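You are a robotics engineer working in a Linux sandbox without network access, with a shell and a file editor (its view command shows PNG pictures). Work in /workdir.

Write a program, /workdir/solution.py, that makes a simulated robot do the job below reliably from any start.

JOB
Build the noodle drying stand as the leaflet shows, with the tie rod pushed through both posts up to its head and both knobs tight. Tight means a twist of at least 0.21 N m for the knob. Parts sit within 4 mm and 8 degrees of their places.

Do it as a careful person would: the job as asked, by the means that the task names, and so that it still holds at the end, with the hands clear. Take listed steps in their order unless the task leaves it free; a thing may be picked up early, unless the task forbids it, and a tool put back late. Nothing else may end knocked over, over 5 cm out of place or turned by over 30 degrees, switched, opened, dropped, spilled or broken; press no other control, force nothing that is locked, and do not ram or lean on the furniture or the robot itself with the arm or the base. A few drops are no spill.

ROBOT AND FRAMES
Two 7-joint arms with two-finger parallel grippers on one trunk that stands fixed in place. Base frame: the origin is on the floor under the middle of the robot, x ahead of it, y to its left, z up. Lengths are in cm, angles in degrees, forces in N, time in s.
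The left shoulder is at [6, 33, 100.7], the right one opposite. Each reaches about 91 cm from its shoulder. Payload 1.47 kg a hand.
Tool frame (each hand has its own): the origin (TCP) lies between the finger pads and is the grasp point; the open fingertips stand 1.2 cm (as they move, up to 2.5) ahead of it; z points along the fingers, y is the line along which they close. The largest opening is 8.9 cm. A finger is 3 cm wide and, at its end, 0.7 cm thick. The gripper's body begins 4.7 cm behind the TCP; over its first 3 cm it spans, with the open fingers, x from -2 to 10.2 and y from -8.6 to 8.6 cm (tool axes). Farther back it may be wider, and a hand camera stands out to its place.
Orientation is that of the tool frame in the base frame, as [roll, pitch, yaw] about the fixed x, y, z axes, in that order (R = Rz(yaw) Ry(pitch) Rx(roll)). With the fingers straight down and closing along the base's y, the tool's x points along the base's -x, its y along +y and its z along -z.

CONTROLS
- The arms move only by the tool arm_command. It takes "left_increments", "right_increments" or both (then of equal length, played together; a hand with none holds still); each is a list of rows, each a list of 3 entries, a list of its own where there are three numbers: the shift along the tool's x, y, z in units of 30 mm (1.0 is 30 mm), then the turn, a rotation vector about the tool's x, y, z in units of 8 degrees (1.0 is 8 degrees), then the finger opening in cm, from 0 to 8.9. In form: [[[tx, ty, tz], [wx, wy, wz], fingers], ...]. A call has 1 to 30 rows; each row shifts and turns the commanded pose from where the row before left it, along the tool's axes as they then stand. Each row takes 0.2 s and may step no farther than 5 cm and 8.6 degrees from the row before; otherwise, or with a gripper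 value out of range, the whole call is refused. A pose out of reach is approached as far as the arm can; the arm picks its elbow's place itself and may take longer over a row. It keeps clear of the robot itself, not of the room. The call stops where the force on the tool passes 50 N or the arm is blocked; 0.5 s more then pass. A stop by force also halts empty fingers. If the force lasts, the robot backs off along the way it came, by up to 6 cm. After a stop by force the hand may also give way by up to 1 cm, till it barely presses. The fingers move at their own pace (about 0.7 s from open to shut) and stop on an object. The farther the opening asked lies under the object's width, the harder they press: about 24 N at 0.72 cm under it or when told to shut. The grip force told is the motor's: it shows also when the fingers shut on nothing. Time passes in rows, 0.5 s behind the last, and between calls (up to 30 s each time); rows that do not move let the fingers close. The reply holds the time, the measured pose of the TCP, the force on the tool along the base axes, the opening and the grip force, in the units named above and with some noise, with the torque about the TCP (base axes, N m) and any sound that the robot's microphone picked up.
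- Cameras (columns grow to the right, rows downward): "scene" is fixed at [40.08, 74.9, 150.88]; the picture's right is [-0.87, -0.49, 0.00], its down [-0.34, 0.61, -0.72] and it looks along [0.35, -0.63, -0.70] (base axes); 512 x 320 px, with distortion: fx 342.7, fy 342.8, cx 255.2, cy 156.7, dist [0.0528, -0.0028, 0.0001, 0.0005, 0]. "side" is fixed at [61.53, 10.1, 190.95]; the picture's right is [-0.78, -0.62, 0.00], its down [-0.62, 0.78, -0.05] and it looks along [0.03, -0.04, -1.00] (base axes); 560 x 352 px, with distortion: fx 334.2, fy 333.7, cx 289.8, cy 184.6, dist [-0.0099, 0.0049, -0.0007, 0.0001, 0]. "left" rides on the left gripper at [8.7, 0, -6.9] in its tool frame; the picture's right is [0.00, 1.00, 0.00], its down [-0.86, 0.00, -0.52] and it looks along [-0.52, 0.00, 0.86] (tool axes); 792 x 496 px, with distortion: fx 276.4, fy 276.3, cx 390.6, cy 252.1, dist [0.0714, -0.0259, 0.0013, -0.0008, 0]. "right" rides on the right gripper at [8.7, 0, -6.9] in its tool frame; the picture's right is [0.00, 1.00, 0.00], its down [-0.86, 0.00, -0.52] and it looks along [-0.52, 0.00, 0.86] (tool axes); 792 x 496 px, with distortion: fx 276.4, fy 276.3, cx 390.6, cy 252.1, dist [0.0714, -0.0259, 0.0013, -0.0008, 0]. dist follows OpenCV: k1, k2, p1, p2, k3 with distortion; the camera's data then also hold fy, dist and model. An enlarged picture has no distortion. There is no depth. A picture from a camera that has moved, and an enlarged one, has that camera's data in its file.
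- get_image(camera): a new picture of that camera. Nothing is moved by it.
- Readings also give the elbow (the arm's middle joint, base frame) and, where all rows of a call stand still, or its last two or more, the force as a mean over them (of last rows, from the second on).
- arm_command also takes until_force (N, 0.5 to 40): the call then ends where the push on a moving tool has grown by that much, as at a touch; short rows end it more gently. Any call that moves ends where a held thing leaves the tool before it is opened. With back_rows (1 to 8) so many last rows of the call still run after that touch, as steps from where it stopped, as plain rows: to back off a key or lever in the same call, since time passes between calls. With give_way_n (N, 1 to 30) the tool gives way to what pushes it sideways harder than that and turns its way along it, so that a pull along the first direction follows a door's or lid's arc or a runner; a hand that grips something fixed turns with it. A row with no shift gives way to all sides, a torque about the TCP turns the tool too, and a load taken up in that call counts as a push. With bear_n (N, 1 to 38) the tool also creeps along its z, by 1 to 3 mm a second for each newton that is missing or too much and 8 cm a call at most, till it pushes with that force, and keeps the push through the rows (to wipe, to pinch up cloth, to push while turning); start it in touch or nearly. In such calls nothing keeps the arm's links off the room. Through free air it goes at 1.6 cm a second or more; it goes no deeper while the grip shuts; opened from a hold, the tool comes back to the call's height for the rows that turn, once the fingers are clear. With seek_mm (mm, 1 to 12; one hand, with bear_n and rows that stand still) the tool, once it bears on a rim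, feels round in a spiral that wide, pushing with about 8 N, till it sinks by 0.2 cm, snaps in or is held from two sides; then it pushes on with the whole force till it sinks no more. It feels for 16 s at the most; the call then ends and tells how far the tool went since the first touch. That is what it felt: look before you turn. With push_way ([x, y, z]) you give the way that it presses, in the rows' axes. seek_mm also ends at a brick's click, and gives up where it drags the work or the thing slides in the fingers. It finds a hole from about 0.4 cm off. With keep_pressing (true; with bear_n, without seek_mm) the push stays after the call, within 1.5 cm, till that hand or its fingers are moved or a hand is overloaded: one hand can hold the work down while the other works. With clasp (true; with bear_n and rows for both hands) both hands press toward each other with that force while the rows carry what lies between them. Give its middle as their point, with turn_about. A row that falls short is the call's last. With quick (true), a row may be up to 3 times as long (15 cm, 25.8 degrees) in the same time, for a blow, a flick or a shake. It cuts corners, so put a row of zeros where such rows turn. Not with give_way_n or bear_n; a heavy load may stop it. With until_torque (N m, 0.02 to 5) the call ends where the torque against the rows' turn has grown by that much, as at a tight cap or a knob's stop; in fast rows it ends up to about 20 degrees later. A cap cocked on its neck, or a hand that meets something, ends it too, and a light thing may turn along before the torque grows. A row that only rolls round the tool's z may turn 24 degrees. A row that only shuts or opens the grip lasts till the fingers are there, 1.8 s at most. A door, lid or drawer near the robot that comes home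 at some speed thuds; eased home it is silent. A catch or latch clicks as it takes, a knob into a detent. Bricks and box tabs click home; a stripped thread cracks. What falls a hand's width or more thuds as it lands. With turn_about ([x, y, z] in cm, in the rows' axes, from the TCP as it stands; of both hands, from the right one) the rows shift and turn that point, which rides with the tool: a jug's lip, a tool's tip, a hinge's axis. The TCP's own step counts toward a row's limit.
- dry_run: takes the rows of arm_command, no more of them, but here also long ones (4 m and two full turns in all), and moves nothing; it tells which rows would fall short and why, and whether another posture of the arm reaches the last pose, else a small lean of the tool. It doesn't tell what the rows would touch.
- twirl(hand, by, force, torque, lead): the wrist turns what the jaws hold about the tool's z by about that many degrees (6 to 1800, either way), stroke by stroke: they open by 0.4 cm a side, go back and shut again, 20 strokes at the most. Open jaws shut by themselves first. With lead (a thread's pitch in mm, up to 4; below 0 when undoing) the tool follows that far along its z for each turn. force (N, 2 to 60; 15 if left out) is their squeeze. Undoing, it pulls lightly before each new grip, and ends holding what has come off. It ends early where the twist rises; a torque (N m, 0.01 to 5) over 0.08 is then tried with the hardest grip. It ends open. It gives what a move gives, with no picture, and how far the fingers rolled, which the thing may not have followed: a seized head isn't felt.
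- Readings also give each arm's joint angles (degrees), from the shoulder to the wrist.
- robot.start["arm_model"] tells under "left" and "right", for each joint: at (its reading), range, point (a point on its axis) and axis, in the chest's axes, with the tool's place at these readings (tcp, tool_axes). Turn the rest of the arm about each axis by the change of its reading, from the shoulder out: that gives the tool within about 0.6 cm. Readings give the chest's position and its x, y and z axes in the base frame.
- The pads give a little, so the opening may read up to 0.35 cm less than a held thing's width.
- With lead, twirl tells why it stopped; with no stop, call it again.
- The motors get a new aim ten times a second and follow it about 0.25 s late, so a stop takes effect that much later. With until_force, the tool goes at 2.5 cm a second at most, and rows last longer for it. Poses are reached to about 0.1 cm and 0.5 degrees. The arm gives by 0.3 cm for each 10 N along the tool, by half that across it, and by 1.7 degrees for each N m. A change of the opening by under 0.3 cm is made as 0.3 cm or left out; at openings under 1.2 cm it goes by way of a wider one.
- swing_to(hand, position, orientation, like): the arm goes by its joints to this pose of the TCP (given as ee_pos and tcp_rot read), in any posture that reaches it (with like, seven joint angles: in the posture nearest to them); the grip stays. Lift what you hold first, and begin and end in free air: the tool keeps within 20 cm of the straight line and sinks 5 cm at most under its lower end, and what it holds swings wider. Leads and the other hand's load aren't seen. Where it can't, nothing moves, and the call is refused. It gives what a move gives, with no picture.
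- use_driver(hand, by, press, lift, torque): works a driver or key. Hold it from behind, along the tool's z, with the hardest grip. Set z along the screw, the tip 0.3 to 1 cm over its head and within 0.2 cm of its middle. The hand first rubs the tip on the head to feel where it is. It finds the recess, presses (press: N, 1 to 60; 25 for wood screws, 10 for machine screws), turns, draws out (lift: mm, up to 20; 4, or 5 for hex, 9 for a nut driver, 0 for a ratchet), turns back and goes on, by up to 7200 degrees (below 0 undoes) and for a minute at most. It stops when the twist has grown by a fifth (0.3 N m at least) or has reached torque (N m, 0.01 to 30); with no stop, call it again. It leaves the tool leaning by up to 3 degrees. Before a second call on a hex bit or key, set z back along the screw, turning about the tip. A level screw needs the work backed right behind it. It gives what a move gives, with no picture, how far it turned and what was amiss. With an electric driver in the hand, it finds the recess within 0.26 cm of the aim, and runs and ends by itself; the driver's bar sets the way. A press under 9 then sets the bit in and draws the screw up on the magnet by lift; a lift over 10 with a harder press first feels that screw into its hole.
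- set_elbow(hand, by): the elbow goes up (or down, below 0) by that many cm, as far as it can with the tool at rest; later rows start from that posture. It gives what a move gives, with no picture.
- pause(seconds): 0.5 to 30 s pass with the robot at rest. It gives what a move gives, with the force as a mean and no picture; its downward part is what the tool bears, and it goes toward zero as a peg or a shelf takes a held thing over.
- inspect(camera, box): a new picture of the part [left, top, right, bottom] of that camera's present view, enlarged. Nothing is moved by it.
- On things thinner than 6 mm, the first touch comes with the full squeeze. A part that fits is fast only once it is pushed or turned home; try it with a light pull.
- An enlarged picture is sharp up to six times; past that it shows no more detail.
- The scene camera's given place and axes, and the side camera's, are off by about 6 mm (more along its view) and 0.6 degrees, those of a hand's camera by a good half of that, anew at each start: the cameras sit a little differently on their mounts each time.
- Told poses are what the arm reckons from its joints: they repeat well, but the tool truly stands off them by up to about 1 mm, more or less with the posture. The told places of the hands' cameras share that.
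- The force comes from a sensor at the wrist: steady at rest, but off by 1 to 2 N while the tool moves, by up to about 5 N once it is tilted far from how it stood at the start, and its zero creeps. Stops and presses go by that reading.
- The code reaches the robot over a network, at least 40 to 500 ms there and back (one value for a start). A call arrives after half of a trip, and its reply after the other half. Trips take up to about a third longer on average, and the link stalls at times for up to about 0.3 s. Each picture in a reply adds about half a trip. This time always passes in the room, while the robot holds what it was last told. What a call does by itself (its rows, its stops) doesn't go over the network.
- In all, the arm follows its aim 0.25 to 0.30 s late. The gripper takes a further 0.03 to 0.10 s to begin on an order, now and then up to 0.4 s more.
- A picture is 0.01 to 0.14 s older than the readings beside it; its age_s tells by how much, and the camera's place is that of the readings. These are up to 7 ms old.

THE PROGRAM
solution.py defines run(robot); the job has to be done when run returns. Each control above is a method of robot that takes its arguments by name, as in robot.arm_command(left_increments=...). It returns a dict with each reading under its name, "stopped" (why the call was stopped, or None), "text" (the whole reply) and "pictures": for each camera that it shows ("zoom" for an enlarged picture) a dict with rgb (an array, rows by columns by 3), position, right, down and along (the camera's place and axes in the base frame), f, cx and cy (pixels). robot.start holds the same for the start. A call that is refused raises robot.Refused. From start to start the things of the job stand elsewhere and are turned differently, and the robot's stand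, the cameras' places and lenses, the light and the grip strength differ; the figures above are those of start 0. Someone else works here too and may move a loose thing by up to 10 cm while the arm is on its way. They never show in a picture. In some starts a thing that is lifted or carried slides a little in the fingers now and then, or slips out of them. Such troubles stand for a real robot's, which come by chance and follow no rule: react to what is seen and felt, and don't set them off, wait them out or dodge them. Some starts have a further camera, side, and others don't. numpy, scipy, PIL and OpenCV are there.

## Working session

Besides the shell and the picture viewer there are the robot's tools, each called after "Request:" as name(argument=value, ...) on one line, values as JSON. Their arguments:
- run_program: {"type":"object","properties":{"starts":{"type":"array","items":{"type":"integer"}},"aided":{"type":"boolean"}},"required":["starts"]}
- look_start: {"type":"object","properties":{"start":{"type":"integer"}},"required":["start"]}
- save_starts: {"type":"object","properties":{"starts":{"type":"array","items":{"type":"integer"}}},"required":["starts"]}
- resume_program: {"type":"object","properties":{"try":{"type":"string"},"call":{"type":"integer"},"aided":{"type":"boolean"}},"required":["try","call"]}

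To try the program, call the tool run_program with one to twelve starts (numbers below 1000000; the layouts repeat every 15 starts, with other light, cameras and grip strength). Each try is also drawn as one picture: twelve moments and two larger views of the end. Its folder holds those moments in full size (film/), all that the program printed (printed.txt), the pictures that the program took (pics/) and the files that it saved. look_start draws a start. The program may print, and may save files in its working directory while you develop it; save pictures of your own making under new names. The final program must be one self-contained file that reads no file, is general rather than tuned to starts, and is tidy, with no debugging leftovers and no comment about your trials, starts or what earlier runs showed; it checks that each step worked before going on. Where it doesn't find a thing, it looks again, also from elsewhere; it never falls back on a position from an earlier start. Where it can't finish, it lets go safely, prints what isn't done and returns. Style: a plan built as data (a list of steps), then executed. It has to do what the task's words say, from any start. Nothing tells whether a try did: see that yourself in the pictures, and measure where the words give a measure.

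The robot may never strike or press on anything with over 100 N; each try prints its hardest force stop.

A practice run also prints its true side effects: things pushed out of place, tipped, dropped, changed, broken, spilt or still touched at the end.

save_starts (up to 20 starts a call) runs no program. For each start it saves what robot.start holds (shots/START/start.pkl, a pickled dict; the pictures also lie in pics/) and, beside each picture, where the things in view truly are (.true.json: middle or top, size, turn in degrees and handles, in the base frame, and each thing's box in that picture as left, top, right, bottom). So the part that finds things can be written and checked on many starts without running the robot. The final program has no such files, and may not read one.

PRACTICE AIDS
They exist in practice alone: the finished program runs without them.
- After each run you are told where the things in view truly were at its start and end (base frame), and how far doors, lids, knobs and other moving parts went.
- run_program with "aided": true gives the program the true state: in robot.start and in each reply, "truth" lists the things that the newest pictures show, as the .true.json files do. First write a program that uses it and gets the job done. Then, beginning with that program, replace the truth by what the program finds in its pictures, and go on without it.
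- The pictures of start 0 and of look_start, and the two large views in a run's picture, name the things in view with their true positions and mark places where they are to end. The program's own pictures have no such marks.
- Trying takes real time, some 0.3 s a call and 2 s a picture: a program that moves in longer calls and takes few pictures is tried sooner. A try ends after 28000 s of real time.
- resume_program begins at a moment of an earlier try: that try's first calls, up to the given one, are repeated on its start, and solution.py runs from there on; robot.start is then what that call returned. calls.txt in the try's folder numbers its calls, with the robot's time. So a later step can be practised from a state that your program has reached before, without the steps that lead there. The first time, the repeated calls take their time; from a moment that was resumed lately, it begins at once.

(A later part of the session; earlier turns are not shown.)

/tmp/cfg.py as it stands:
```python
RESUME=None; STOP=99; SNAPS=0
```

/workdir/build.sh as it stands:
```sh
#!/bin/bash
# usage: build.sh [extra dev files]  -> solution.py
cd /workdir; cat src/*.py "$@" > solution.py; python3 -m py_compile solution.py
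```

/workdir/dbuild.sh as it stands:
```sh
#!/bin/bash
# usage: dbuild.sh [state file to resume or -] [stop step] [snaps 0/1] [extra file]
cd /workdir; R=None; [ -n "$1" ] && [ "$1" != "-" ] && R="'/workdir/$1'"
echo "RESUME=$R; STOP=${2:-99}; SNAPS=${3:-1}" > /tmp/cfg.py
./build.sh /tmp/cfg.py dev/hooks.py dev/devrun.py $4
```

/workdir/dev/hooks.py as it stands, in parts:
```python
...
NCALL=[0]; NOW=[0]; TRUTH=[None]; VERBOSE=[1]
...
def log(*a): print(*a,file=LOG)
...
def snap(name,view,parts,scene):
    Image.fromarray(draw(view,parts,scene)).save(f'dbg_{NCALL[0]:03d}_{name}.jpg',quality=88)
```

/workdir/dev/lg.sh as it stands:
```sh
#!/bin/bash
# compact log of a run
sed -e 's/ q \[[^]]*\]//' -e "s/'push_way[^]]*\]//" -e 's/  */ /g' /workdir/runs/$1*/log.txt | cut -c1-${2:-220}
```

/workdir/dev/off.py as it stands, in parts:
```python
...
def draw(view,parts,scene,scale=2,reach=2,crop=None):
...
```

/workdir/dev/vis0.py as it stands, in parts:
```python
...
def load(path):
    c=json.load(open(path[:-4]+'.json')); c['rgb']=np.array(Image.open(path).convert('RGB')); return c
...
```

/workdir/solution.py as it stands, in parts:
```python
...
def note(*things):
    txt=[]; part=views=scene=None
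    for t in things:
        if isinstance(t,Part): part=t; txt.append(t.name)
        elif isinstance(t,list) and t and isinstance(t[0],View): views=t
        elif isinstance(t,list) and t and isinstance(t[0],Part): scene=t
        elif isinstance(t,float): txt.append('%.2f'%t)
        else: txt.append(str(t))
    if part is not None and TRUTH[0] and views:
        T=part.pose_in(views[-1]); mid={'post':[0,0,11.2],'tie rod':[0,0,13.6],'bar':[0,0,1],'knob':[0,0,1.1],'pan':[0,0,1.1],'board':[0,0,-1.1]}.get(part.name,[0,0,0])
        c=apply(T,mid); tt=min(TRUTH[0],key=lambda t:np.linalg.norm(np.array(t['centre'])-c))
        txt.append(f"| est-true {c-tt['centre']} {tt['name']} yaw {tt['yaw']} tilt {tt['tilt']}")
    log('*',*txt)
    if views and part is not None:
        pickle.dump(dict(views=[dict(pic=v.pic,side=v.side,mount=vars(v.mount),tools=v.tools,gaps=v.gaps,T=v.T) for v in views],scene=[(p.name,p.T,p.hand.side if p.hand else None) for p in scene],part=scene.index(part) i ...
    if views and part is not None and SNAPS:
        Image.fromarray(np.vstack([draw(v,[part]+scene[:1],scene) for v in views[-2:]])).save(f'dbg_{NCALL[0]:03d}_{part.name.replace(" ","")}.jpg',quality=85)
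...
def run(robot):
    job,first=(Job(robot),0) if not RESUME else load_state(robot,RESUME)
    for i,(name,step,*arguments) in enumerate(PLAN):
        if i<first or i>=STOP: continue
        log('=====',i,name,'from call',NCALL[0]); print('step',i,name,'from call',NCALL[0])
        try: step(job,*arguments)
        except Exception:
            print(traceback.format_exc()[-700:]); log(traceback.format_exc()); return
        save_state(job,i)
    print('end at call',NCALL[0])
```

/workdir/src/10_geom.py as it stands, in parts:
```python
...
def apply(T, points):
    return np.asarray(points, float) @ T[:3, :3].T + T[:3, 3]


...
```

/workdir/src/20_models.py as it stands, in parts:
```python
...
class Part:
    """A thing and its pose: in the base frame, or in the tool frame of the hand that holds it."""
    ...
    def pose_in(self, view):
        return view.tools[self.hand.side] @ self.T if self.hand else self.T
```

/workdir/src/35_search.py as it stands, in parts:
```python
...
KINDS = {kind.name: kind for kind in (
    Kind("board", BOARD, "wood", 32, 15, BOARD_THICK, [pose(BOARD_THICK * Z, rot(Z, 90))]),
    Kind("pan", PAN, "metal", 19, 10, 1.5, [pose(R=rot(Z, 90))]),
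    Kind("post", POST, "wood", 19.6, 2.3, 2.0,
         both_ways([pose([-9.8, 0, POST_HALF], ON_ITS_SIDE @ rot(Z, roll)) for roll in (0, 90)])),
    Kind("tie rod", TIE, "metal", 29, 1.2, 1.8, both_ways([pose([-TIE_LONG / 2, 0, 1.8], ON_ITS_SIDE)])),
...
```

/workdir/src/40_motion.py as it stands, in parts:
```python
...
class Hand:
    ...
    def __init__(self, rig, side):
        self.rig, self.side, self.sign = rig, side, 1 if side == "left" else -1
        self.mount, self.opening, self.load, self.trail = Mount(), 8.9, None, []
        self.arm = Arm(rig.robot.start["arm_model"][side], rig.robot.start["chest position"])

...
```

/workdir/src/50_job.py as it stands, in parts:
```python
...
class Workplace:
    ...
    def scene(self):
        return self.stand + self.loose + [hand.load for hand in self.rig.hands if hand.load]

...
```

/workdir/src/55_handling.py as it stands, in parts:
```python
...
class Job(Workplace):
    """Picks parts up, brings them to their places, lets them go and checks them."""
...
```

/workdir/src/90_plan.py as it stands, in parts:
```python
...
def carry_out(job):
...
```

```bash
cd /workdir && cat src/50_job.py src/60_steps.py
```

```text
# ---------------------------------------------------------------- the workplace

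TABLE_GUESS, FREE_AIR, BACK_OF_TABLE = 74.0, 34.0, 96.0
KIT = {"pan": 1, "post": 2, "tie rod": 1, "bar": 2, "knob": 2, "rod": 6}
ENDS = (1, -1)      # of the board: left and right
VIEW_DOUBT = doubt(0.05, 0.06)


def home(hand):
    return pose([42, hand.sign * 38, 110], facing(0, 20))


def overview(hand, y):
    return pose([63, hand.sign * y, 108], facing(0, 28))


class Workplace:
    """The robot, and what is known of the board, the parts built onto it and those still loose."""

    def __init__(self, robot):
        self.rig = Rig(robot)
        self.left, self.right = self.rig.hands
        self.table, self.board, self.built, self.loose = TABLE_GUESS, None, {}, []

    def other(self, hand):
        return self.left if hand is self.right else self.right

    def hand_at(self, end):
        return self.left if end > 0 else self.right

    @property
    def stand(self):
        return ([self.board] if self.board else []) + list(self.built.values())

    @property
    def scene(self):
        return self.stand + self.loose + [hand.load for hand in self.rig.hands if hand.load]

    def on_board(self, x, y, z):
        return self.board.T @ pose([x, y, z])

    # -- getting about

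    def free(self, hand, T, margin, gap=None, ignore=(), floor=None, other_at=None):
        """Whether the hand can stand at the pose, with what it holds, and keep the margin from all else."""
        if not hand.arm.reaches(T):
            return False
        movers = [(gripper(round(gap or max(hand.gap, hand.opening), 1)), T), (CAMERA, T)]
        if hand.load and hand.load not in ignore:
            movers.append((hand.load.shape, T @ hand.load.T))
        other = self.other(hand)
        others = [(part.shape, part.T, margin) for part in self.stand + self.loose if part not in ignore]
        for there in other_at or [other.T]:
            others += [(gripper(round(other.gap, 1)), there, 2.5), (CAMERA, there, 2.5)]
        for shape, here in movers:
            P = apply(here, shape.points)
            if P[:, 2].min() < self.table + (margin if floor is None else floor) or P[:, 0].max() > BACK_OF_TABLE:
                return False
            if any(touch(shape, here, *thing) for thing in others):
                return False
        return True

    def free_way(self, hand, poses, margin, **options):
        for a, b in zip(poses, poses[1:]):
            n = int(max(np.linalg.norm(a[:3, 3] - b[:3, 3]) / 1.5, apart(a, b) / 5)) + 1
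            if not all(self.free(hand, between(a, b, i / n), margin, **options) for i in range(n, 0, -1)):
                return False
        return True

    def move(self, hand, goal):
        """Takes the hand to the pose by the lowest way that is clear: up, across and down."""
        start = hand.T
        if self.free_way(hand, [start, goal], 1.0, floor=3):
            return hand.go(goal)

        def legs(T, height):
            sidesteps = [0 * X, -5 * X, 6 * hand.sign * Y, -7 * T[:3, 2], -11 * X, 12 * hand.sign * Y - 5 * X]
            ways = [[T, shifted(T, aside), shifted(T, aside + max(height - T[2, 3], 0) * Z)] for aside in sidesteps]
            return [way for way in ways if self.free_way(hand, way, 0.3)]

        for height in np.arange(min(start[2, 3], goal[2, 3]), self.table + 42, 4.0):
            for up, down in itertools.product(legs(start, height), legs(goal, height)):
                if self.free_way(hand, [up[-1], down[-1]], 1.0, floor=3):
                    return hand.go(*up[1:], *down[::-1])
        raise Trouble(f"the {hand.side} hand has no clear way to {goal[:3, 3].round(1)}")

    def overhead(self, hand, T):
        """The pose raised into free air, and drawn back as far as the arm's reach asks."""
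        T = shifted(T, max(self.table + FREE_AIR - T[2, 3], 0) * Z)
        for _ in range(15):
            if not hand.arm.reaches(T, 3):
                T = shifted(T, 2 * unit((hand.arm.shoulder - T[:3, 3]) * [1, 1, 0]))
        return T

    def travel(self, hand, goal):
        """Takes an empty hand to the pose through the free air, where the arm regains its plain posture."""
        if hand.miss(goal) < 3 and apart(hand.T, goal) < 10:
            return self.move(hand, goal)
        if hand.T[2, 3] < self.table + FREE_AIR - 1 and hand.T[0, 3] > AREA[0, 0] - 2:
            self.move(hand, self.overhead(hand, hand.T))
        hand.swing(self.overhead(hand, goal), goal)
        if hand.miss(goal) > 0.5:
            self.move(hand, goal)

    def withdraw(self, *hands):
        """Takes the hands out of the way, the higher one first."""
        for hand in sorted(hands or self.rig.hands, key=lambda hand: -hand.T[2, 3]):
            if hand.miss(home(hand)) > 1:
                self.travel(hand, home(hand))

    def back_off(self, hand):
        """Eases an empty hand out of a tight place, by feel and the freest way."""
        if not self.free(hand, hand.T, 0.6):
            ways = [6 * unit(way) for way in (Z - hand.T[:3, 2], -hand.T[:3, 2], Z, -X)]
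            way = max(ways, key=lambda way: sum(self.free(hand, shifted(hand.T, share * way), share / 2 - 0.1)
                                                for share in np.linspace(0.1, 1, 8)))
            hand.feel(shifted(hand.T, way), 8, 0.5)

    def watch(self, hand, point, azimuth, elevation, other_at=None, nearest=22):
        """Sets an empty hand where its camera sees the point from about that way."""
        for farther, rise, turn in itertools.product((0, 6, 12), (0, 10, 20), (0, 20 * hand.sign, -15 * hand.sign)):
            R = facing(azimuth + turn + 180, 106 - elevation - rise)
            eye = point + (nearest + farther) * rot(Z, azimuth + turn) @ rot(Y, -elevation - rise) @ X
            T = pose(eye - R @ EYE, R)
            if hand.miss(T) < 2 and apart(hand.T, T) < 5:
                return
            if self.free(hand, T, 2.0, floor=4, other_at=other_at) and hand.arm.posture(self.overhead(hand, T), T)[1]:
                return self.travel(hand, T)
        raise Trouble(f"there is no room for the {hand.side} hand to watch from")

    # -- looking

    def survey(self):
        """Finds the board, calibrates both hand cameras on it, and finds the loose parts."""
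        self.board = None
        self.withdraw()
        wide, close = [], []
        for hand in self.rig.hands:
            wide += self.look_over(hand)
            if self.board is None:
                self.find_board(wide)
            close.append(wide[-1])
            for offset, R in (([-7, hand.sign * 5, 15], facing(-hand.sign * 80)),
                              ([5, hand.sign * 3, 12], facing(0, 44)),
                              ([-4, hand.sign * 13, 13], facing(hand.sign * 85))):
                hand.go(pose(self.board.T[:3, 3] + offset, R))
                close.append(self.rig.look(hand))
            self.withdraw(hand)
        self.calibrate(close)
        self.take_stock(wide)

    def look_over(self, hand):
        """Pictures of that hand's half of the table."""
        views = []
        for y in (33, 8):
            self.travel(hand, overview(hand, y))
            views.append(self.rig.look(hand))
        return views

    def find_board(self, views):
        found = find(KINDS["board"], views, self.table, [], 1)
        if not found:
            raise Trouble("the board is not in sight")
        self.board = found[0]
        if self.board.T[0, 0] < 0:
            self.board.T = self.board.T @ pose(R=rot(Z, 180))

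    def calibrate(self, views):
        """Finds how the cameras sit, and their colour casts, from four pictures of the bare board by each."""
        unknowns = {self.board: doubt(1, [0, 0, 3]), **{hand.mount: doubt(0.4, 0.4) for hand in self.rig.hands}}
        pairs = [(view, self.board) for view in views]
        fit(pairs, unknowns, [], (12, 8, 6, 4))
        share, _ = fit(pairs, {**unknowns, **{view: 3 * VIEW_DOUBT for view in views}}, [], (4, 2.5, 2))
        if share < 0.75:
            for hand in self.rig.hands:
                hand.mount = Mount()
            raise Trouble("the pictures of the board do not agree")
        self.table = self.board.T[2, 3] - BOARD_THICK
        top = apply(self.board.T, [[x, y, 0] for x in (-4, 0, 4) for y in range(-8, 9, 2)])
        for view in views[2::4]:
            view.mount.cast = np.median(view.sample(view.warmth, view.project(top)[None])) - WOOD_WARMTH
            view.mount.margin = 0.15
        note("cal", share, [(untwist(h.mount.T), h.mount.cast) for h in self.rig.hands], untwist(self.board.T))

    def take_stock(self, views):
        """Checks that the loose parts lie where they were last seen, and searches for all others."""
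        for part in list(self.loose):
            share, count = best_fit(part, [part.T], KINDS[part.name].doubt, views, self.scene)
            note("stock", part, share, count, views, self.scene)
            if share < 0.65 or count < 30:
                self.loose.remove(part)
        for name, number in KIT.items():
            missing = number - sum(part.name == name for part in self.scene)
            if missing > 0:
                self.loose += find(KINDS[name], views, self.table, self.scene, missing)
        note("loose", [(part.name, part.T[:3, 3].round(1).tolist()) for part in self.loose])

    def follow_stand(self, views, shifts=()):
        """Measures the board anew, as the first view shows it, and moves along what is built on it."""
        before, pairs = self.board.T.copy(), [(view, self.board) for view in views]
        unknowns = {self.board: doubt([0.3, 0.3, 0.05], [0, 0, 0.5]), **{view: VIEW_DOUBT for view in views[1:]}}
        riders = {part: inv(before) @ part.T for part in self.stand}
        for shift in [np.zeros(6), *shifts, None]:
            for part, T in riders.items():
                part.T = before @ (T if shift is None else twist(shift) @ T)
            if shift is None:
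                raise Trouble("the board is no longer where it was")
            share, count = fit(pairs, unknowns, self.scene)
            note("board", share, count, untwist(inv(before) @ self.board.T))
            if share > 0.7:
                break
        for part, T in riders.items():
            part.T = self.board.T @ T

    def measure(self, part, views, doubt_at, nudges=(), good=0.85):
        """Fits a part to the views; unless that is good, also from its pose nudged in those ways."""
        before = part.T
        share, count = best_fit(part, [before], doubt_at, views, self.scene, (7, 4, 2.5, 2))
        if share < good and len(nudges):
            guesses = [part.T] + [nudge @ before for nudge in nudges]
            share, count = best_fit(part, guesses, doubt_at, views, self.scene, (7, 4, 2.5, 2))
        note("measure", part, share, count, views, self.scene, untwist(inv(before) @ part.T))
        if share < 0.6 or count < 30:
            part.T = before
            raise Trouble(f"the {part.name} is not seen where it should be")

# ---------------------------------------------------------------- pan, posts and bars

def ahead(direction):
    """The heading of a line, taken the way that leads away from the robot."""
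    return heading(direction if direction[0] > 0 else -direction)


def set_pan(job):
    """The pan is taken by one end wall and set between the cleats."""
    pan = job.choose("pan")
    hand = job.hand_at(pan.T[1, 3])
    yaw = ahead(pan.T[:3, 0])
    wall = pan.T[:3, 3] + rot(Z, yaw) @ [-1.5, hand.sign * (PAN_Y - PAN_WALL), 0]
    grasps = [pinch(wall, yaw, lean, 0.2, pan.T[2, 3] + 0.6) for lean in (40, 45, 50, 30)]
    transfer = job.plan([hand], pan, grasps, turns(Z, 180), facing(0, 40), 0.25, 0.6)
    job.post_watcher(transfer, [0, -hand.sign * 8, 2], -hand.sign * 150, 70)
    job.pick(transfer)

    def above(height):
        return job.board.T @ transfer.seat @ pose(height * Z)

    job.move(hand, above(3) @ inv(pan.T))
    job.lower(hand, above, 1.4, 4, droop=2)
    job.let_go(transfer, "pan")
    hand.go(shifted(hand.T, 4 * Z), step=2)
    job.confirm(pan, job.look(hand))
    job.withdraw()


def stand_post(job, end):
    """A post is taken near its middle, turned upright and put into its socket."""
    post = job.choose("post", lambda part: -part.T[1, 3])
    grasps = [pinch(point, heading(post.T[:3, 2]) + back, lean, 2.2, point[2] - POST_HALF + 0.3)
              for back in (0, 180) for point in apply(post.T, np.outer((12.5, 15, 10), Z)) for lean in (0, 10, -15, 20)]
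    seats = [pose([0, end * SOCKET_Y, -SOCKET_DEPTH]) @ turn for turn in turns(Z, 180)]
    transfer = job.plan([job.right, job.left], post, grasps, seats, facing(0, 90), 2 * POST_HALF, 0.55)
    hand = transfer.hand
    job.post_watcher(transfer, [0, end * SOCKET_Y, 3], -hand.sign * (100 if end != hand.sign else 130), 35)
    job.pick(transfer)

    def above(height):
        return job.board.T @ transfer.seat @ pose(height * Z)

    job.move(hand, above(SOCKET_DEPTH + 3) @ inv(post.T))
    job.lower(hand, above, SOCKET_DEPTH + 0.8, 8)
    job.let_go(transfer, ("post", end))
    hand.go(shifted(hand.T, -6 * hand.T[:3, 2]), step=2)
    job.confirm(post, job.look(hand))
    job.withdraw()


def fit_bar(job, end):
    """A notched bar is taken at its middle, lowered over the post's stud, and draws the post upright."""
    bar, post = job.choose("bar", lambda part: -part.T[1, 3]), job.built["post", end]
    grasps = [pinch(bar.T[:3, 3] - 0.4 * X, ahead(bar.T[:3, 0]), lean, 2.4, bar.T[2, 3] + 0.3) for lean in (45, 50, 35)]
    seats = [pose([0, end * SOCKET_Y, SHOULDER_Z - SOCKET_DEPTH]) @ turn for turn in turns(Z, 180)]
    transfer = job.plan([job.right, job.left], bar, grasps, seats, facing(0, 45), 2 * BAR_HALF, 0.55)
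    hand = transfer.hand
    job.post_watcher(transfer, transfer.seat[:3, 3], -hand.sign * 135, 0)
    job.pick(transfer)

    def above(height):
        return pose(apply(post.T, (SHOULDER_Z + height) * Z), (job.board.T @ transfer.seat)[:3, :3])

    job.move(hand, shifted(above(5), 4 * hand.sign * Y) @ inv(bar.T))
    job.measure_load(hand, job.look(hand, [end]))
    hand.go(above(5) @ inv(bar.T))
    job.lower(hand, above, 3.8, 5, [end])
    hand.go(shifted(hand.T, (job.board.T @ transfer.seat - hand.T @ bar.T)[:3, 3] * [1, 1, 0]))
    job.let_go(transfer, ("bar", end))
    hand.go(shifted(hand.T, 4 * Z), step=2)
    job.confirm(bar, job.look(hand, [end]))
    job.withdraw()


# ---------------------------------------------------------------- the tie rod

HOLE_HEIGHT = HOLE_Z - SOCKET_DEPTH


def hole_in(post, face):
    """The middle of the cross hole on the post's left (1) or right (-1) face."""
    return apply(post.T, [0, face * np.sign(post.T[1, 1]) * POST_HALF, HOLE_Z])


def tie_rod_at(job, like, depth, dip=0.0):
    """The tie rod's pose, rolled like the given one, with its tip that deep behind the right post's outer face
    and dipping by that angle."""
    start = hole_in(job.built["post", -1], -1)
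    way = unit(hole_in(job.built["post", 1], -1) - start)
    level = pose(start + (depth - TIE_LONG) * way, turn_onto(like[:3, 2], way) @ like[:3, :3])
    return about(start + POST_HALF * way, rot(np.cross(Z, way), dip)) @ level


def depth_of(job, T):
    return (inv(tie_rod_at(job, T, 0)) @ T)[2, 3]


def hold_board(job):
    """The left hand's fingertips press the board down at its far left corner, so that it cannot slide."""
    hand, corner = job.left, apply(job.board.T, [4.8, 13.5, 0])
    T = pinch(corner, -75, 50, 0, corner[2])
    hand.grip(0)
    job.travel(hand, shifted(T, 2 * Z))
    if not hand.feel(shifted(T, -0.5 * Z), 3):
        raise Trouble("the fingers missed the board")
    hand.play(hand.still(3), bear_n=20, keep_pressing=True, push_way=(-hand.T[2, :3]).tolist())


def push_tie_rod(job, depth, dip):
    """Slides the held tie rod in. The right post leans with the drag and may bind; drawing back frees it."""
    hand = job.right
    like, tool = hand.T @ hand.load.T, inv(hand.load.T)
    for force in (9, 9, 12, 12, 15, 18):
        if not hand.feel(tie_rod_at(job, like, depth, dip) @ tool, force, 0.3):
            return
        reached = depth_of(job, hand.T @ hand.load.T)
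        note("bound at", reached)
        hand.go(tie_rod_at(job, like, reached - 0.8, dip) @ tool, step=0.5)
    raise Trouble("the tie rod does not slide in")


def enter_tie_rod(job):
    """The tie rod is pushed through the right post until it balances there."""
    tie = job.choose("tie rod")
    point = apply(tie.T, 7.5 * Z)
    grasps = [pinch(point, heading(tie.T[:3, 2]), lean, 1.2, max(point[2] - 0.75, job.table + 0.2))
              for lean in (50, 45, 35)]
    seats = [pose([0, -SOCKET_Y - POST_HALF - 20, HOLE_HEIGHT], rot(X, -90)) @ turn for turn in turns(Z, 10)]
    transfer = job.plan([job.right], tie, grasps, seats, rot(Y, -15) @ facing(90, 50), 2 * TIE_RADIUS, 0.6)
    hand = transfer.hand
    job.post_watcher(transfer, [0, -SOCKET_Y - 3, HOLE_HEIGHT], 170, 20)
    job.pick(transfer)

    def entered(depth):
        return tie_rod_at(job, job.board.T @ transfer.seat, depth)

    job.move(hand, entered(-3) @ inv(tie.T))
    job.aim(hand, lambda: entered(-0.8), [-1])
    hold_board(job)
    for depth, dip in ((1.5, 0), (4, 1.5), (15, 1.5), (19.2, 0.5)):
        push_tie_rod(job, depth, dip)
    hand.go(entered(18.7) @ inv(tie.T), within=0.15)
    job.let_go(transfer, "tie rod")
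    hand.go(shifted(hand.T, 4 * Z - 2 * Y), step=2)


def thread_tie_rod(job):
    """The tie rod is taken anew between the posts, led through the left post and pushed up to its head."""
    hand, tie, span = job.right, job.built["tie rod"], 2 * SOCKET_Y
    if job.left.miss(home(job.left)) < 1:
        hold_board(job)
    way, point = tie.T[:3, 2], apply(tie.T, (TIE_LONG - max(7.8, depth_of(job, tie.T) - 18)) * Z)
    T = about(point, rot(way, -58)) @ pinch(point, heading(way), 12, 1.2, point[2] - 1.2)
    transfer = Transfer(hand, tie, inv(tie.T) @ T, None, 2 * TIE_RADIUS, 0.8)
    hand.opening = transfer.opening
    back = unit(-T[:3, 2] + way * (way @ T[:3, 2]))
    job.travel(hand, shifted(T, 6 * back))
    pivot = job.on_board(0, -SOCKET_Y, HOLE_HEIGHT)[:3, 3]
    droops = [pose(-0.06 * droop * way) @ about(pivot, rot(X, droop)) for droop in (-7, -4, -2, 2, 4, 7)]
    job.measure(tie, job.look(hand), lambda T: doubt([0.1, 0.1, 0.2], 3, pose(apply(inv(T), pivot))), droops)
    note("tie", untwist(inv(tie_rod_at(job, tie.T, 0)) @ tie.T))
    job.close_on(transfer, back)
    like = hand.T @ tie.T

    def entered(depth, dip=0):
        return tie_rod_at(job, like, depth, dip)

    if depth_of(job, like) < span - 1.5:
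        hand.go(entered(depth_of(job, like), 1) @ inv(tie.T), step=0.5, turn=2)
        push_tie_rod(job, span - 1.5, 1)
    if depth_of(job, like) < span + 0.5:
        job.aim(hand, lambda: entered(span - 0.9), [1])
    push_tie_rod(job, TIE_LONG - 0.5, 0)
    hand.feel(entered(TIE_LONG + 2.5) @ inv(tie.T), 10, 0.15)
    note("tie", untwist(inv(entered(TIE_LONG)) @ hand.T @ tie.T))
    hand.go(shifted(hand.T, -0.5 * way), within=0.15)
    job.let_go(transfer, "tie rod")
    hand.go(shifted(hand.T, 6 * back), step=2)
    job.left.go(shifted(job.left.T, 3 * Z))
    job.withdraw(job.left)
    job.watch(hand, hole_in(job.built["post", -1], -1), -150, 35)
    if head_gap(job, job.look(hand, [-1])) > 0.2:
        raise Trouble("the tie rod is not in up to its head")
    job.withdraw()


def head_gap(job, views):
    """Measures how far the tie rod's head stands off the right post."""
    tie = job.built.pop("tie rod")
    head = Part("tie rod's head", HEAD, tie_rod_at(job, tie.T, TIE_LONG))
    try:
        outward = [pose(-gap * head.T[:3, 2]) for gap in np.arange(0.5, 4, 0.5)]
        job.measure(head, views, lambda T: doubt([0.1, 0.1, 0.5], 0.5), outward)
        tie.T = tie_rod_at(job, tie.T, depth_of(job, head.T))
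    finally:
        job.built["tie rod"] = tie
    note("head gap", TIE_LONG - depth_of(job, tie.T))
    return TIE_LONG - depth_of(job, tie.T)
```

```bash
cd /workdir && cat src/65_knobs.py; cat dev/off.py dev/ed.py
```

```text
# ---------------------------------------------------------------- the knobs

STROKE, PITCH, THREAD_LONG, KNOB_OPENING, TIGHT = 110, 0.1, 0.6, 4.1, 0.21


def knob_grasp(T, yaw):
    """The tool's pose round a knob at T. It leans, since upright it would be out of the arm's reach."""
    return pinch(T[:3, 3] - 1.4 * rot(Z, yaw) @ X, yaw, 20, 2 * KNOB_RADIUS, T[2, 3] + 0.4)


def stroke_yaw(job, end):
    """The tool's yaw at the beginning of a stroke."""
    return heading(job.on_board(0, end * SOCKET_Y, 0)[:3, 3] - job.hand_at(end).arm.shoulder) + STROKE / 2


def arc(T, axis, degrees, step=8.0):
    """Poses from T on round the vertical line through the point axis."""
    return [about(axis, rot(Z, turn)) @ T for turn in np.linspace(0, degrees, int(abs(degrees) / step) + 2)[1:]]


def watch_knob(job, end):
    hand, top = job.hand_at(end), job.built["bar", end].T @ pose(BAR_HIGH * Z)
    busy = [hand.T] + arc(knob_grasp(top, stroke_yaw(job, end)), top[:3, 3], -STROKE, 30)
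    job.watch(job.other(hand), top[:3, 3], -end * 120, 20, busy, 28)


def knob_height(job, end, views):
    """Measures how far the knob stands over its bar."""
    knob, top = job.built["knob", end], job.built["bar", end].T @ pose(BAR_HIGH * Z)
    knob.T = shifted(top, 0.3 * Z)
    job.measure(knob, views, lambda T: doubt([0.06, 0.06, 0.4], 0.1), [pose(rise * Z) for rise in (-0.3, 0.3, 1.0)])
    note("knob on bar", untwist(inv(top) @ knob.T))
    return (knob.T - top)[2, 3]


def grip_knob(hand):
    hand.grip(0)
    if abs(hand.gap - 2 * KNOB_RADIUS) > 0.4:
        raise Trouble("the fingers did not close on the knob")


def draw_upright(job, end, turn=0.0):
    """The hand that grips a knob draws its post upright and turns it by that angle."""
    hand, knob = job.hand_at(end), job.built["knob", end]
    lean = (job.on_board(0, end * SOCKET_Y, 0) - knob.T)[:3, 3] * [1, 1, 0]
    knob.T = shifted(knob.T, lean)
    hand.go(about(knob.T[:3, 3], rot(Z, turn)) @ shifted(hand.command, lean), step=0.3, turn=1, within=0.12)


def stroke(job, end, **options):
    """The fingers shut on the knob, turn it clockwise, open and come back; tells whether it resisted."""
    hand, knob = job.hand_at(end), job.built["knob", end]
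    start, axis, lowest = hand.command, knob.T[:3, 3], apply(job.built["bar", end].T, BAR_HIGH * Z)[2]
    grip_knob(hand)
    stopped = hand.play(hand.rows(arc(start, axis, -STROKE), 1, 8.5), until_torque=0.2, **options)
    knob.T = pose([axis[0], axis[1], max(axis[2] - PITCH * STROKE / 360, lowest)])
    hand.opening = KNOB_OPENING
    back = arc(hand.command, axis, apart(start, hand.command))[:-1] + [knob_grasp(knob.T, stroke_yaw(job, end))]
    if hand.play(hand.still() + hand.rows(back, 1, 8.5)):
        raise Trouble("the open fingers met something beside the knob")
    return bool(stopped)


def wring(job, end):
    """Turns the knob on in small steps, until it is well tight; returns the greatest twist that it bore."""
    hand, twists = job.hand_at(end), []
    idle = hand.torque[2]
    grip_knob(hand)
    for goal in arc(hand.command, job.built["knob", end].T[:3, 3], -60, 2.5):
        hand.go(goal, turn=1.3)
        twists.append(hand.torque[2])
        if twists[-1] - idle > 1.7 * TIGHT:
            break
    hand.grip(KNOB_OPENING)
    note("twists", np.array(twists) - idle, hand.torque[2] - idle)
    return max(twists) - max(idle, hand.torque[2])


def start_knob(job, end):
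    """A knob is set on the post's stud and given its first turn under a light press."""
    hand, bar = job.hand_at(end), job.built["bar", end]
    knob = job.choose("knob", lambda part: -end * part.T[1, 3])
    grasps = [knob_grasp(knob.T, heading(knob.T[:3, 3] - hand.arm.shoulder) + end * turn)
              for turn in (0, -20, 20, -40, 40, -60, 60)]
    seats = [pose([0, end * SOCKET_Y, SHOULDER_Z + BAR_HIGH - SOCKET_DEPTH]) @ turn for turn in turns(Z, 5)]
    transfer = job.plan([hand], knob, grasps, seats, facing(stroke_yaw(job, end), 20), 2 * KNOB_RADIUS, 0.55)
    job.pick(transfer)

    def above(height):
        return pose(apply(bar.T, (BAR_HIGH + THREAD_LONG + height) * Z), (job.board.T @ transfer.seat)[:3, :3])

    job.move(hand, above(3.5) @ inv(knob.T))
    watch_knob(job, end)
    job.look(hand, [end])
    job.lower(hand, above, 1.6, 3, [end])
    knob.key = "knob", end
    job.unload(hand)
    for _ in range(3):
        stroke(job, end, bear_n=3, push_way=(-hand.T[2, :3]).tolist())
    hand.go(shifted(hand.T, 3.5 * Z), step=2)


def tighten_knob(job, end):
    """With its post drawn upright, the knob is run down in quick strokes and tightened in a slow one."""
    hand, knob = job.hand_at(end), job.built["knob", end]
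    hand.opening = KNOB_OPENING
    job.travel(hand, shifted(knob_grasp(knob.T, stroke_yaw(job, end)), 3.5 * Z))
    watch_knob(job, end)
    knob_height(job, end, job.look(hand, [end]))
    hand.go(knob_grasp(knob.T, stroke_yaw(job, end)), step=1)
    grip_knob(hand)
    draw_upright(job, end)
    if not any(stroke(job, end) for _ in range(24)):
        raise Trouble("the knob turns without getting tight")
    if wring(job, end) < 1.2 * TIGHT:
        raise Trouble("the knob cannot be made tight")
    hand.go(shifted(hand.T, 3.5 * Z), step=2)
    if knob_height(job, end, job.look(hand, [end])) > 0.25:
        raise Trouble("the knob is stuck above its bar")
    job.withdraw()


def true_up(job):
    """The tie rod's friction can hold the posts leaning; both hands set them upright and the bars square."""
    def grasp(end):
        return knob_grasp(job.built["knob", end].T, stroke_yaw(job, end) - STROKE / 2)

    for end in ENDS:
        job.hand_at(end).opening = KNOB_OPENING
        job.travel(job.hand_at(end), shifted(grasp(end), 3.5 * Z))
    for tolerance in (0.1, 0.15, 0.2, 0.3):
        job.look(job.left, ENDS)
        errors = [untwist(inv(job.on_board(0, end * SOCKET_Y, 0)) @ job.built["bar", end].T) for end in ENDS]
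        if all(np.hypot(*error[:2]) < tolerance and abs(error[5]) < 10 * tolerance for error in errors):
            return job.withdraw()
        for end in ENDS:
            job.hand_at(end).go(grasp(end), step=1)
            grip_knob(job.hand_at(end))
        for end, error in zip(ENDS, errors):
            draw_upright(job, end, np.clip(-error[5], -3, 3))
        for hand in job.rig.hands:
            hand.grip(KNOB_OPENING)
        for hand in job.rig.hands:
            hand.go(shifted(hand.T, 3.5 * Z), step=2)
    raise Trouble("the posts do not stay upright")


# ---------------------------------------------------------------- the drying rods

def lay_rod(job, notch):
    """A drying rod is taken at its middle and laid into the notches that far ahead of the posts."""
    rod = job.choose("rod", lambda part: part.T[1, 3])
    hand = job.left
    grasps = [pinch(rod.T[:3, 3], ahead(rod.T[:3, 2]), lean, 1.2, max(rod.T[2, 3] - 0.75, job.table + 0.2))
              for lean in (50, 45, 35)]
    height = SHOULDER_Z - SOCKET_DEPTH + NOTCH_FLOOR + ROD_RADIUS
    seats = [pose([notch, 0, height], rot(X, way)) @ turn for way in (90, -90) for turn in turns(Z, 5)]
    prefer = rot(Y, -np.clip(8 + 2.5 * notch, 0, 30)) @ facing(-90 * hand.sign, 50)
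    transfer = job.plan([hand], rod, grasps, seats, prefer, 2 * ROD_RADIUS, 0.35)
    job.post_watcher(transfer, [0, -hand.sign * SOCKET_Y, height], -hand.sign * 145, 35, 32)
    job.pick(transfer)

    def above(lift):
        """The rod's pose over the notches as they truly stand, in the middle of the board."""
        seat, bars = job.board.T @ transfer.seat, [job.built["bar", end].T for end in ENDS]
        a, b = (apply(T, [notch * np.sign(T[0, 0]), 0, NOTCH_FLOOR + ROD_RADIUS + lift]) for T in bars)
        way = unit(b - a) * np.sign((b - a) @ seat[:3, 2])
        return pose(a + way * (way @ (seat[:3, 3] - a)), turn_onto(seat[:3, 2], way) @ seat[:3, :3])

    job.move(hand, above(4) @ inv(rod.T))
    job.lower(hand, above, 1.8, 2, ENDS)
    job.let_go(transfer, ("rod", notch))
    hand.go(shifted(hand.T, -5 * unit(hand.T[:3, 2] * [1, 0, 1])), step=2)
    job.confirm(rod, job.look(hand))
import sys, json, glob, os
from PIL import Image
for f in sorted(glob.glob('/workdir/src/[1-3]*.py')): exec(open(f).read())
np.set_printoptions(precision=3, suppress=True, linewidth=170)
TOLD={'left':pose([8.605,0.14,-6.883],np.c_[[0,1,0],[-0.856,0,-0.517],[-0.517,0,0.856]]),'right':pose([8.648,-0.052,-7.008],np.c_[[0,1,0],[-0.856,0,-0.517],[-0.517,0,0.856]])}
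def loadv(path,side,mount,gap=8.9):
    c=json.load(open(path[:-4]+'.json')); c['rgb']=np.array(Image.open(path).convert('RGB'))
    v=View(c,mount,{}, {side:gap}); v.tools={side:v.told@inv(TOLD[side])}; v.path=path
    return v
def draw(view,parts,scene,scale=2,reach=2,crop=None):
    im=cv2.resize(view.rgb.astype(np.uint8),None,fx=scale,fy=scale,interpolation=cv2.INTER_CUBIC)
    for p in parts:
        e=Edges(view,p,scene,reach)
        if not len(e.P): continue
        uv=view.project(apply(p.pose_in(view),e.P)); h=e.hits()
        for (u,v),ok in zip(uv,h):
            cv2.circle(im,(int(((u+.5)*scale-.5)*16),int(((v+.5)*scale-.5)*16)),16,(0,255,0) if ok else (255,0,255),-1,cv2.LINE_AA,4)
    if crop: im=im[crop[1]*scale:crop[3]*scale,crop[0]*scale:crop[2]*scale]
    return im
def lying(c,yaw,back):
    R=rot(Z,yaw)@rot(Y,90); return pose(np.array(c)-back*R[:,2],R)
def from_truth(t):
    c=np.array(t['centre'],float); n=t['name']; y=t['yaw']+90
    if n=='base board': return Part(n,BOARD,pose([c[0],c[1],76.84],rot(Z,y)))
    if n=='flour pan': return Part(n,PAN,pose([c[0],c[1],74],rot(Z,y)))
    if n=='post': return Part(n,POST,lying(c,y,11.2))
    if n=='notched bar': return Part(n,BAR,pose([c[0],c[1],74],rot(Z,y)))
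    if n=='tie rod': return Part(n,TIE,lying(c,y,13.6))
    if n=='drying rod': return Part(n,ROD,lying(c,y,0))
    if n=='knob': return Part(n,KNOB,pose([c[0],c[1],74]))
def truth_scene(s):
    th={}
    for f in glob.glob(f'/workdir/shots/{s%15}/pics/*.true.json'):
        for t in json.load(open(f))['things']: th[(t['name'],tuple(t['centre']))]=t
    return [p for p in (from_truth(t) for k,t in sorted(th.items())) if p]
def flat_spread(p,s=1,a=3):
    if p.shape in (POST,): return [0,s,s,a,0,0]
    if p.shape in (TIE,ROD): return [0.1,s,s,a,0.5,0]
    if p.shape is KNOB: return [s,s,0,0,0,0]
    return [s,s,0,0,0,a]
DOWN=np.diag([-1.,1,-1])
import pickle,time
class _H:
    def __init__(s,side): s.side=side
def loadd(path):
    d=pickle.load(open(path,'rb')); V=[]
    for v in d['views']:
        m=Mount(); vars(m).update(v['mount']); w=View(v['pic'],m,v['tools'],v['gaps']); w.T=v['T']; w.side=v['side']; V.append(w)
    S=[]
    for n,T,h in d['scene']:
        p=Part(n,KINDS[n].shape if n in KINDS else HEAD,T); p.hand=_H(h) if h else None; S.append(p)
    return V,S,(S[d['part']] if d['part'] is not None else None),d['truth']
def sub(path,a,b,n=1):
    path='/workdir/'+path; s=open(path).read(); assert a in s,(path,a); open(path,'w').write(s.replace(a,b) if n==0 else s.replace(a,b,n))
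```

```bash
cd /workdir && cat > dev/devrun.py <<'EOF'

class Stop(Exception): pass
STEPS=[0]
def note(*things):
    if things and isinstance(things[0],str) and things[0]=='step':
        job,name=things[1:]
        save_state(job)
        log('=====',name,'from call',NCALL[0],'t %.0f'%NOW[0]); 
        STEPS[0]+=1
        if STEPS[0]>STOP: raise Stop()
        return
    if things and isinstance(things[0],str) and things[0]=='trouble':
        tb=traceback.extract_tb(things[1].__traceback__)
        log('!!!!! trouble at call',NCALL[0],things[1],'|',' < '.join(f'{f.name}:{f.lineno}' for f in tb[::-1][:6])); print('   at call',NCALL[0]); return
    txt=[]; part=views=scene=None
    for t in things:
        if isinstance(t,Part): part=t; txt.append(t.name)
        elif isinstance(t,list) and t and isinstance(t[0],View): views=t
        elif isinstance(t,list) and t and isinstance(t[0],Part): scene=t
        elif isinstance(t,float): txt.append('%.2f'%t)
        else: txt.append(str(t))
    if part is not None and TRUTH[0] and views:
        T=part.pose_in(views[-1]); mid={'post':[0,0,11.2],'tie rod':[0,0,13.6],"tie rod's head":[0,0,13.6],'bar':[0,0,1],'knob':[0,0,1.1],'pan':[0,0,1.1],'board':[0,0,-1.1]}.get(part.name,[0,0,0])
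        c=apply(T,mid); tt=min(TRUTH[0],key=lambda t:np.linalg.norm(np.array(t['centre'])-c))
        txt.append(f"| est-true {c-tt['centre']} {tt['name']} yaw {tt['yaw']} tilt {tt['tilt']}")
    log('*',*txt)
    if views and part is not None:
        fn=f'dbg_{NCALL[0]:03d}_'+part.name.replace(" ","").replace("'","")
        if SNAPS>=0: pickle.dump(dict(views=[dict(pic=v.pic,side=v.side,mount=vars(v.mount),tools=v.tools,gaps=v.gaps,T=v.T) for v in views],scene=[(p.name,p.T,p.hand.side if p.hand else None) for p in scene+([] if part in scene else [part])],part=scene.index(part) if part in scene else len(scene),truth=TRUTH[0]),open(fn+'.pkl','wb'))
        if SNAPS>0: Image.fromarray(np.vstack([draw(v,[part]+scene[:1],scene) for v in views[-2:]])).save(fn+'.jpg',quality=85)
def save_state(job):
    if job.board is None: return
    parts=job.scene; idx={id(p):k for k,p in enumerate(parts)}
    st=dict(table=job.table,parts=[(p.name,p.T,p.hand.side if p.hand else None,p.key,p.seat) for p in parts],built={k:idx[id(p)] for k,p in job.built.items()},loose=[idx[id(p)] for p in job.loose],done=set(job.done),
            hands={h.side:(h.mount.T,h.mount.margin,h.opening,h.mount.cast) for h in job.rig.hands},ncall=NCALL[0],arm_model=job.rig.robot.start['arm_model'],chest=job.rig.robot.start['chest position'])
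    pickle.dump(st,open(f'state_{NCALL[0]:03d}.pkl','wb'))
def load_state(robot,path):
    st=pickle.load(open(path,'rb')); robot.start.setdefault('arm_model',st['arm_model']); robot.start.setdefault('chest position',st['chest'])
    job=Job(robot); H={h.side:h for h in job.rig.hands}; parts=[]
    for n,T,h,key,seat in st['parts']:
        p=Part(n,KINDS[n].shape,T); parts.append(p); p.key=key; p.seat=seat
        if h: p.hand=H[h]; H[h].load=p; p.gap=H[h].gap
    job.table=st['table']; job.board=parts[0]; job.built={k:parts[i] for k,i in st['built'].items()}; job.loose=[parts[i] for i in st['loose']]; job.done=set(st['done'])
    for s,(T,m,o,c) in st['hands'].items(): H[s].mount.cast=c; H[s].mount.T=T; H[s].mount.margin=m; H[s].opening=o
    NCALL[0]=st['ncall']
    return job
def run(robot):
    job=Job(robot) if not RESUME else load_state(robot,RESUME)
    try: carry_out(job)
    except Stop: pass
    except Exception:
        print(traceback.format_exc()[-900:]); log(traceback.format_exc())
    print('end at call',NCALL[0],'t %.0f'%NOW[0],'cpu %.0f'%time.process_time())
EOF
./dbuild.sh - 99 0; df -h /workdir | tail -1; du -sh runs
```

```text
/dev/vda        252G  2.5G   79G   4% /
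1.1G	runs
```

Request:
run_program(starts=[1,2], aided=true)

```text
start 1: the program ran to its end; ended at 551 s after 276 calls; force stops 0; side effects: none; picture: runs/031_start1/film.png
truly, at the start (base frame, cm): base board middle [70.9, -0.9, 75.7], turned -88.0 degrees; post middle [73.4, -21.2, 75.1], turned -88.0 degrees; notched bar middle [71.2, -32.0, 75.0], turned -93.0 degrees; post middle [71.0, -27.2, 75.1], turned -89.0 degrees; notched bar middle [65.4, -38.7, 75.0], turned -87.0 degrees; tie rod middle [70.2, -47.3, 75.8], turned -101.0 degrees; drying rod middle [69.6, 47.3, 75.8], turned -88.0 degrees; drying rod middle [69.8, 43.2, 75.8], turned -88.0 degrees; drying rod middle [69.9, 39.0, 75.8], turned -88.0 degrees; drying rod middle [70.1, 34.7, 75.8], turned -88.0 degrees; drying rod middle [70.2, 30.6, 75.8], turned -88.0 degrees; drying rod middle [70.4, 26.3, 75.8], turned -88.0 degrees; flour pan middle [86.7, 11.2, 75.1], turned -87.0 degrees; knob middle [58.2, 6.5, 75.1], turned -77.0 degrees; knob middle [58.9, -2.9, 75.1], turned -103.0 degrees; rod holder middle [70.0, 36.9, 74.9], turned -88.0 degrees
truly, at the end (base frame, cm): base board middle [70.9, -0.9, 75.7], turned -88.0 degrees; post middle [70.4, 12.1, 86.1], turned -88.0 degrees; notched bar middle [70.4, 12.1, 94.9], turned -88.0 degrees; post middle [71.4, -13.5, 86.1], turned -88.0 degrees; notched bar middle [65.7, -38.6, 75.0], turned -88.0 degrees; tie rod middle [70.9, -1.2, 84.3], turned 2.0 degrees; drying rod middle [69.6, 47.3, 75.8], turned -88.0 degrees; drying rod middle [69.8, 43.2, 75.8], turned -88.0 degrees; drying rod middle [69.9, 39.0, 75.8], turned -88.0 degrees; drying rod middle [70.1, 34.7, 75.8], turned -88.0 degrees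; drying rod middle [70.2, 30.6, 75.8], turned -88.0 degrees; drying rod middle [70.4, 26.3, 75.8], turned -88.0 degrees; flour pan middle [70.9, -0.9, 78.0], turned -88.0 degrees; knob middle [58.2, 6.5, 75.1], turned -77.0 degrees; knob middle [58.9, -2.9, 75.1], turned -103.0 degrees
right bar: the board is no longer where it was
   at call 229
right bar: the board is no longer where it was
   at call 246
right bar: the board is no longer where it was
   at call 256
right bar: the board is no longer where it was
   at call 266
right bar: the board is no longer where it was
   at call 276
Not done: right bar, left knob on its stud, left knob tight, right knob on its stud, right knob tight, posts upright, drying rod at -3.6 cm, drying rod at +9.6 cm, drying rod at -6.6 cm, drying rod at +6.6 cm, drying rod at -9.6 cm, drying rod at +3.6 cm, hands clear
end at call 276 t 551 cpu 87

start 2: the program ran to its end; ended at 681 s after 309 calls; force stops 0; side effects: none; picture: runs/031_start2/film.png
truly, at the start (base frame, cm): base board middle [70.9, -1.1, 75.7], turned -87.0 degrees; post middle [70.3, -21.5, 75.1], turned -86.0 degrees; notched bar middle [77.2, -31.6, 75.0], turned -91.0 degrees; post middle [69.7, -26.8, 75.1], turned -89.0 degrees; notched bar middle [77.1, -37.4, 75.0], turned -91.0 degrees; tie rod middle [74.5, -45.1, 75.8], turned -103.0 degrees; drying rod middle [73.5, 41.2, 75.8], turned -89.0 degrees; drying rod middle [73.6, 37.1, 75.8], turned -89.0 degrees; drying rod middle [73.7, 32.9, 75.8], turned -89.0 degrees; drying rod middle [73.8, 28.6, 75.8], turned -89.0 degrees; drying rod middle [73.9, 24.5, 75.8], turned -89.0 degrees; drying rod middle [74.0, 20.2, 75.8], turned -89.0 degrees; flour pan middle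 [86.8, 5.6, 75.1], turned -95.0 degrees; knob middle [57.7, 2.9, 75.1], turned -92.0 degrees; knob middle [58.6, -6.1, 75.1], turned -119.0 degrees
truly, at the end (base frame, cm): base board middle [70.9, -0.9, 75.7], turned -87.0 degrees; post middle [70.3, 12.1, 86.1], turned -89.0 degrees; notched bar middle [70.2, 12.1, 94.9], turned -90.0 degrees; post middle [71.5, -13.9, 86.1], turned -87.0 degrees; notched bar middle [71.5, -13.9, 94.9], turned -87.0 degrees; tie rod middle [70.9, -1.7, 84.3], turned 3.0 degrees; drying rod middle [73.5, 41.2, 75.8], turned -89.0 degrees; drying rod middle [73.6, 37.1, 75.8], turned -89.0 degrees; drying rod middle [73.7, 32.9, 75.8], turned -89.0 degrees; drying rod middle [73.8, 28.6, 75.8], turned -89.0 degrees; drying rod middle [73.9, 24.5, 75.8], turned -89.0 degrees; drying rod middle [74.0, 20.2, 75.8], turned -89.0 degrees; flour pan middle [70.8, -1.0, 78.0], turned -88.0 degrees; knob middle [70.3, 12.1, 97.5], turned 6.0 degrees; knob middle [58.6, -6.1, 75.1], turned -119.0 degrees
left knob tight: the bar is not seen where it should be
   at call 252
left knob tight: the left hand has no clear way to [70.1  9.5 86.3]
   at call 267
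left knob tight: the board is no longer where it was
   at call 279
left knob tight: the board is no longer where it was
   at call 291
left knob tight: the board is no longer where it was
   at call 305
Not done: left knob tight, right knob on its stud, right knob tight, posts upright, drying rod at -3.6 cm, drying rod at +9.6 cm, drying rod at -6.6 cm, drying rod at +6.6 cm, drying rod at -9.6 cm, drying rod at +3.6 cm, hands clear
end at call 309 t 681 cpu 74
```

```bash
cd /workdir && dev/lg.sh 031_start1 260 | grep -v '^ #' | tail -75
```

```text
* board 0.00 0 [1171.57 -46.31 -0. -0. 0. 0. ]
* board 0.00 0 [1151.22 -4.57 -0. -0. 0. 0. ]
* board 0.00 0 [-908.77 -21.38 0. -0. 0. 0. ]
* board 0.00 0 [-949.47 62.08 0. -0. 0. 0. ]
* board 0.00 0 [949.47 -62.08 -0. -0. 0. 0. ]
* board 0.00 0 [908.77 21.38 -0. -0. 0. 0. ]
* board 0.00 0 [-1146.14 -5.86 0. -0. 0. 0. ]
* board 0.00 0 [-1176.66 56.74 0. -0. 0. 0. ]
* board 0.00 0 [-671.4 -36.9 0. -0. 0. 0. ]
* board 0.00 0 [-722.28 67.43 0. -0. 0. 0. ]
* board 0.00 0 [722.28 -67.43 -0. -0. 0. 0. ]
* board 0.00 0 [671.4 36.9 -0. -0. 0. 0. ]
* board 0.00 0 [1176.66 -56.74 -0. -0. 0. 0. ]
* board 0.00 0 [1146.14 5.86 -0. -0. 0. 0. ]
* board 0.00 0 [-1393.68 30.53 0. -0. 0. 0. ]
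* board 0.00 0 [ 30.53 -62.6 0. -0. 0. 0. ]
* board 0.00 0 [-30.53 62.6 -0. -0. 0. 0. ]
* board 0.00 0 [1393.68 -30.53 -0. -0. 0. 0. ]
* board 0.00 0 [-1388.59 20.09 0. -0. 0. 0. ]
* board 0.00 0 [-1398.77 40.96 0. -0. 0. 0. ]
* board 0.00 0 [-201.75 -57.51 0. -0. 0. 0. ]
* board 0.00 0 [-262.81 67.69 0. -0. 0. 0. ]
* board 0.00 0 [262.81 -67.69 -0. -0. 0. 0. ]
* board 0.00 0 [201.75 57.51 -0. -0. 0. 0. ]
* board 0.00 0 [1398.77 -40.96 -0. -0. 0. 0. ]
* board 0.00 0 [1388.59 -20.09 -0. -0. 0. 0. ]
* board 0.00 0 [-1383.5 9.66 0. -0. 0. 0. ]
* board 0.00 0 [-1403.85 51.39 0. -0. 0. 0. ]
* board 0.00 0 [-434.03 -52.42 0. -0. 0. 0. ]
* board 0.00 0 [-495.09 72.77 0. -0. 0. 0. ]
* board 0.00 0 [495.09 -72.77 -0. -0. 0. 0. ]
* board 0.00 0 [434.03 52.42 -0. -0. 0. 0. ]
* board 0.00 0 [1403.85 -51.39 -0. -0. 0. 0. ]
* board 0.00 0 [1383.5 -9.66 -0. -0. 0. 0. ]
* board 0.00 0 [-1141.05 -16.29 0. -0. 0. 0. ]
* board 0.00 0 [-1181.75 67.17 0. -0. 0. 0. ]
* board 0.00 0 [-903.68 -31.81 0. -0. 0. 0. ]
* board 0.00 0 [-954.56 72.52 0. -0. 0. 0. ]
* board 0.00 0 [954.56 -72.52 -0. -0. 0. 0. ]
* board 0.00 0 [903.68 31.81 -0. -0. 0. 0. ]
* board 0.00 0 [1181.75 -67.17 -0. -0. 0. 0. ]
* board 0.00 0 [1141.05 16.29 -0. -0. 0. 0. ]
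* board 0.00 0 [-1378.41 -0.77 0. -0. 0. 0. ]
* board 0.00 0 [-1408.94 61.83 0. -0. 0. 0. ]
* board 0.00 0 [-666.31 -47.34 0. -0. 0. 0. ]
* board 0.00 0 [-727.37 77.86 0. -0. 0. 0. ]
* board 0.00 0 [727.37 -77.86 -0. -0. 0. 0. ]
* board 0.00 0 [666.31 47.34 -0. -0. 0. 0. ]
* board 0.00 0 [1408.94 -61.83 -0. -0. 0. 0. ]
* board 0.00 0 [1378.41 0.77 -0. -0. 0. 0. ]
* board 0.00 0 [-1135.96 -26.73 0. -0. 0. 0. ]
* board 0.00 0 [-1186.84 77.6 0. -0. 0. 0. ]
* board 0.00 0 [1186.84 -77.6 -0. -0. 0. 0. ]
* board 0.00 0 [1135.96 26.73 -0. -0. 0. 0. ]
* board 0.00 0 [-1373.33 -11.21 0. -0. 0. 0. ]
* board 0.00 0 [-1414.03 72.26 0. -0. 0. 0. ]
* board 0.00 0 [-898.59 -42.25 0. -0. 0. 0. ]
* board 0.00 0 [-959.65 82.95 0. -0. 0. 0. ]
* board 0.00 0 [959.65 -82.95 -0. -0. 0. 0. ]
* board 0.00 0 [898.59 42.25 -0. -0. 0. 0. ]
* board 0.00 0 [1414.03 -72.26 -0. -0. 0. 0. ]
* board 0.00 0 [1373.33 11.21 -0. -0. 0. 0. ]
* board 0.00 0 [-1368.24 -21.64 0. -0. 0. 0. ]
* board 0.00 0 [-1419.12 82.69 0. -0. 0. 0. ]
* board 0.00 0 [-1130.87 -37.16 0. -0. 0. 0. ]
* board 0.00 0 [-1191.93 88.04 0. -0. 0. 0. ]
* board 0.00 0 [1191.93 -88.04 -0. -0. 0. 0. ]
* board 0.00 0 [1130.87 37.16 -0. -0. 0. 0. ]
* board 0.00 0 [1419.12 -82.69 -0. -0. 0. 0. ]
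* board 0.00 0 [1368.24 21.64 -0. -0. 0. 0. ]
* board 0.00 0 [-1363.15 -32.07 0. -0. 0. 0. ]
* board 0.00 0 [-1424.2 93.13 0. -0. 0. 0. ]
* board 0.00 0 [1424.2 -93.13 -0. -0. 0. 0. ]
* board 0.00 0 [1363.15 32.07 -0. -0. 0. 0. ]
!!!!! trouble at call 276 the board is no longer where it was | follow_stand:916 < take_another_look:1160 < carry_out:1585
```

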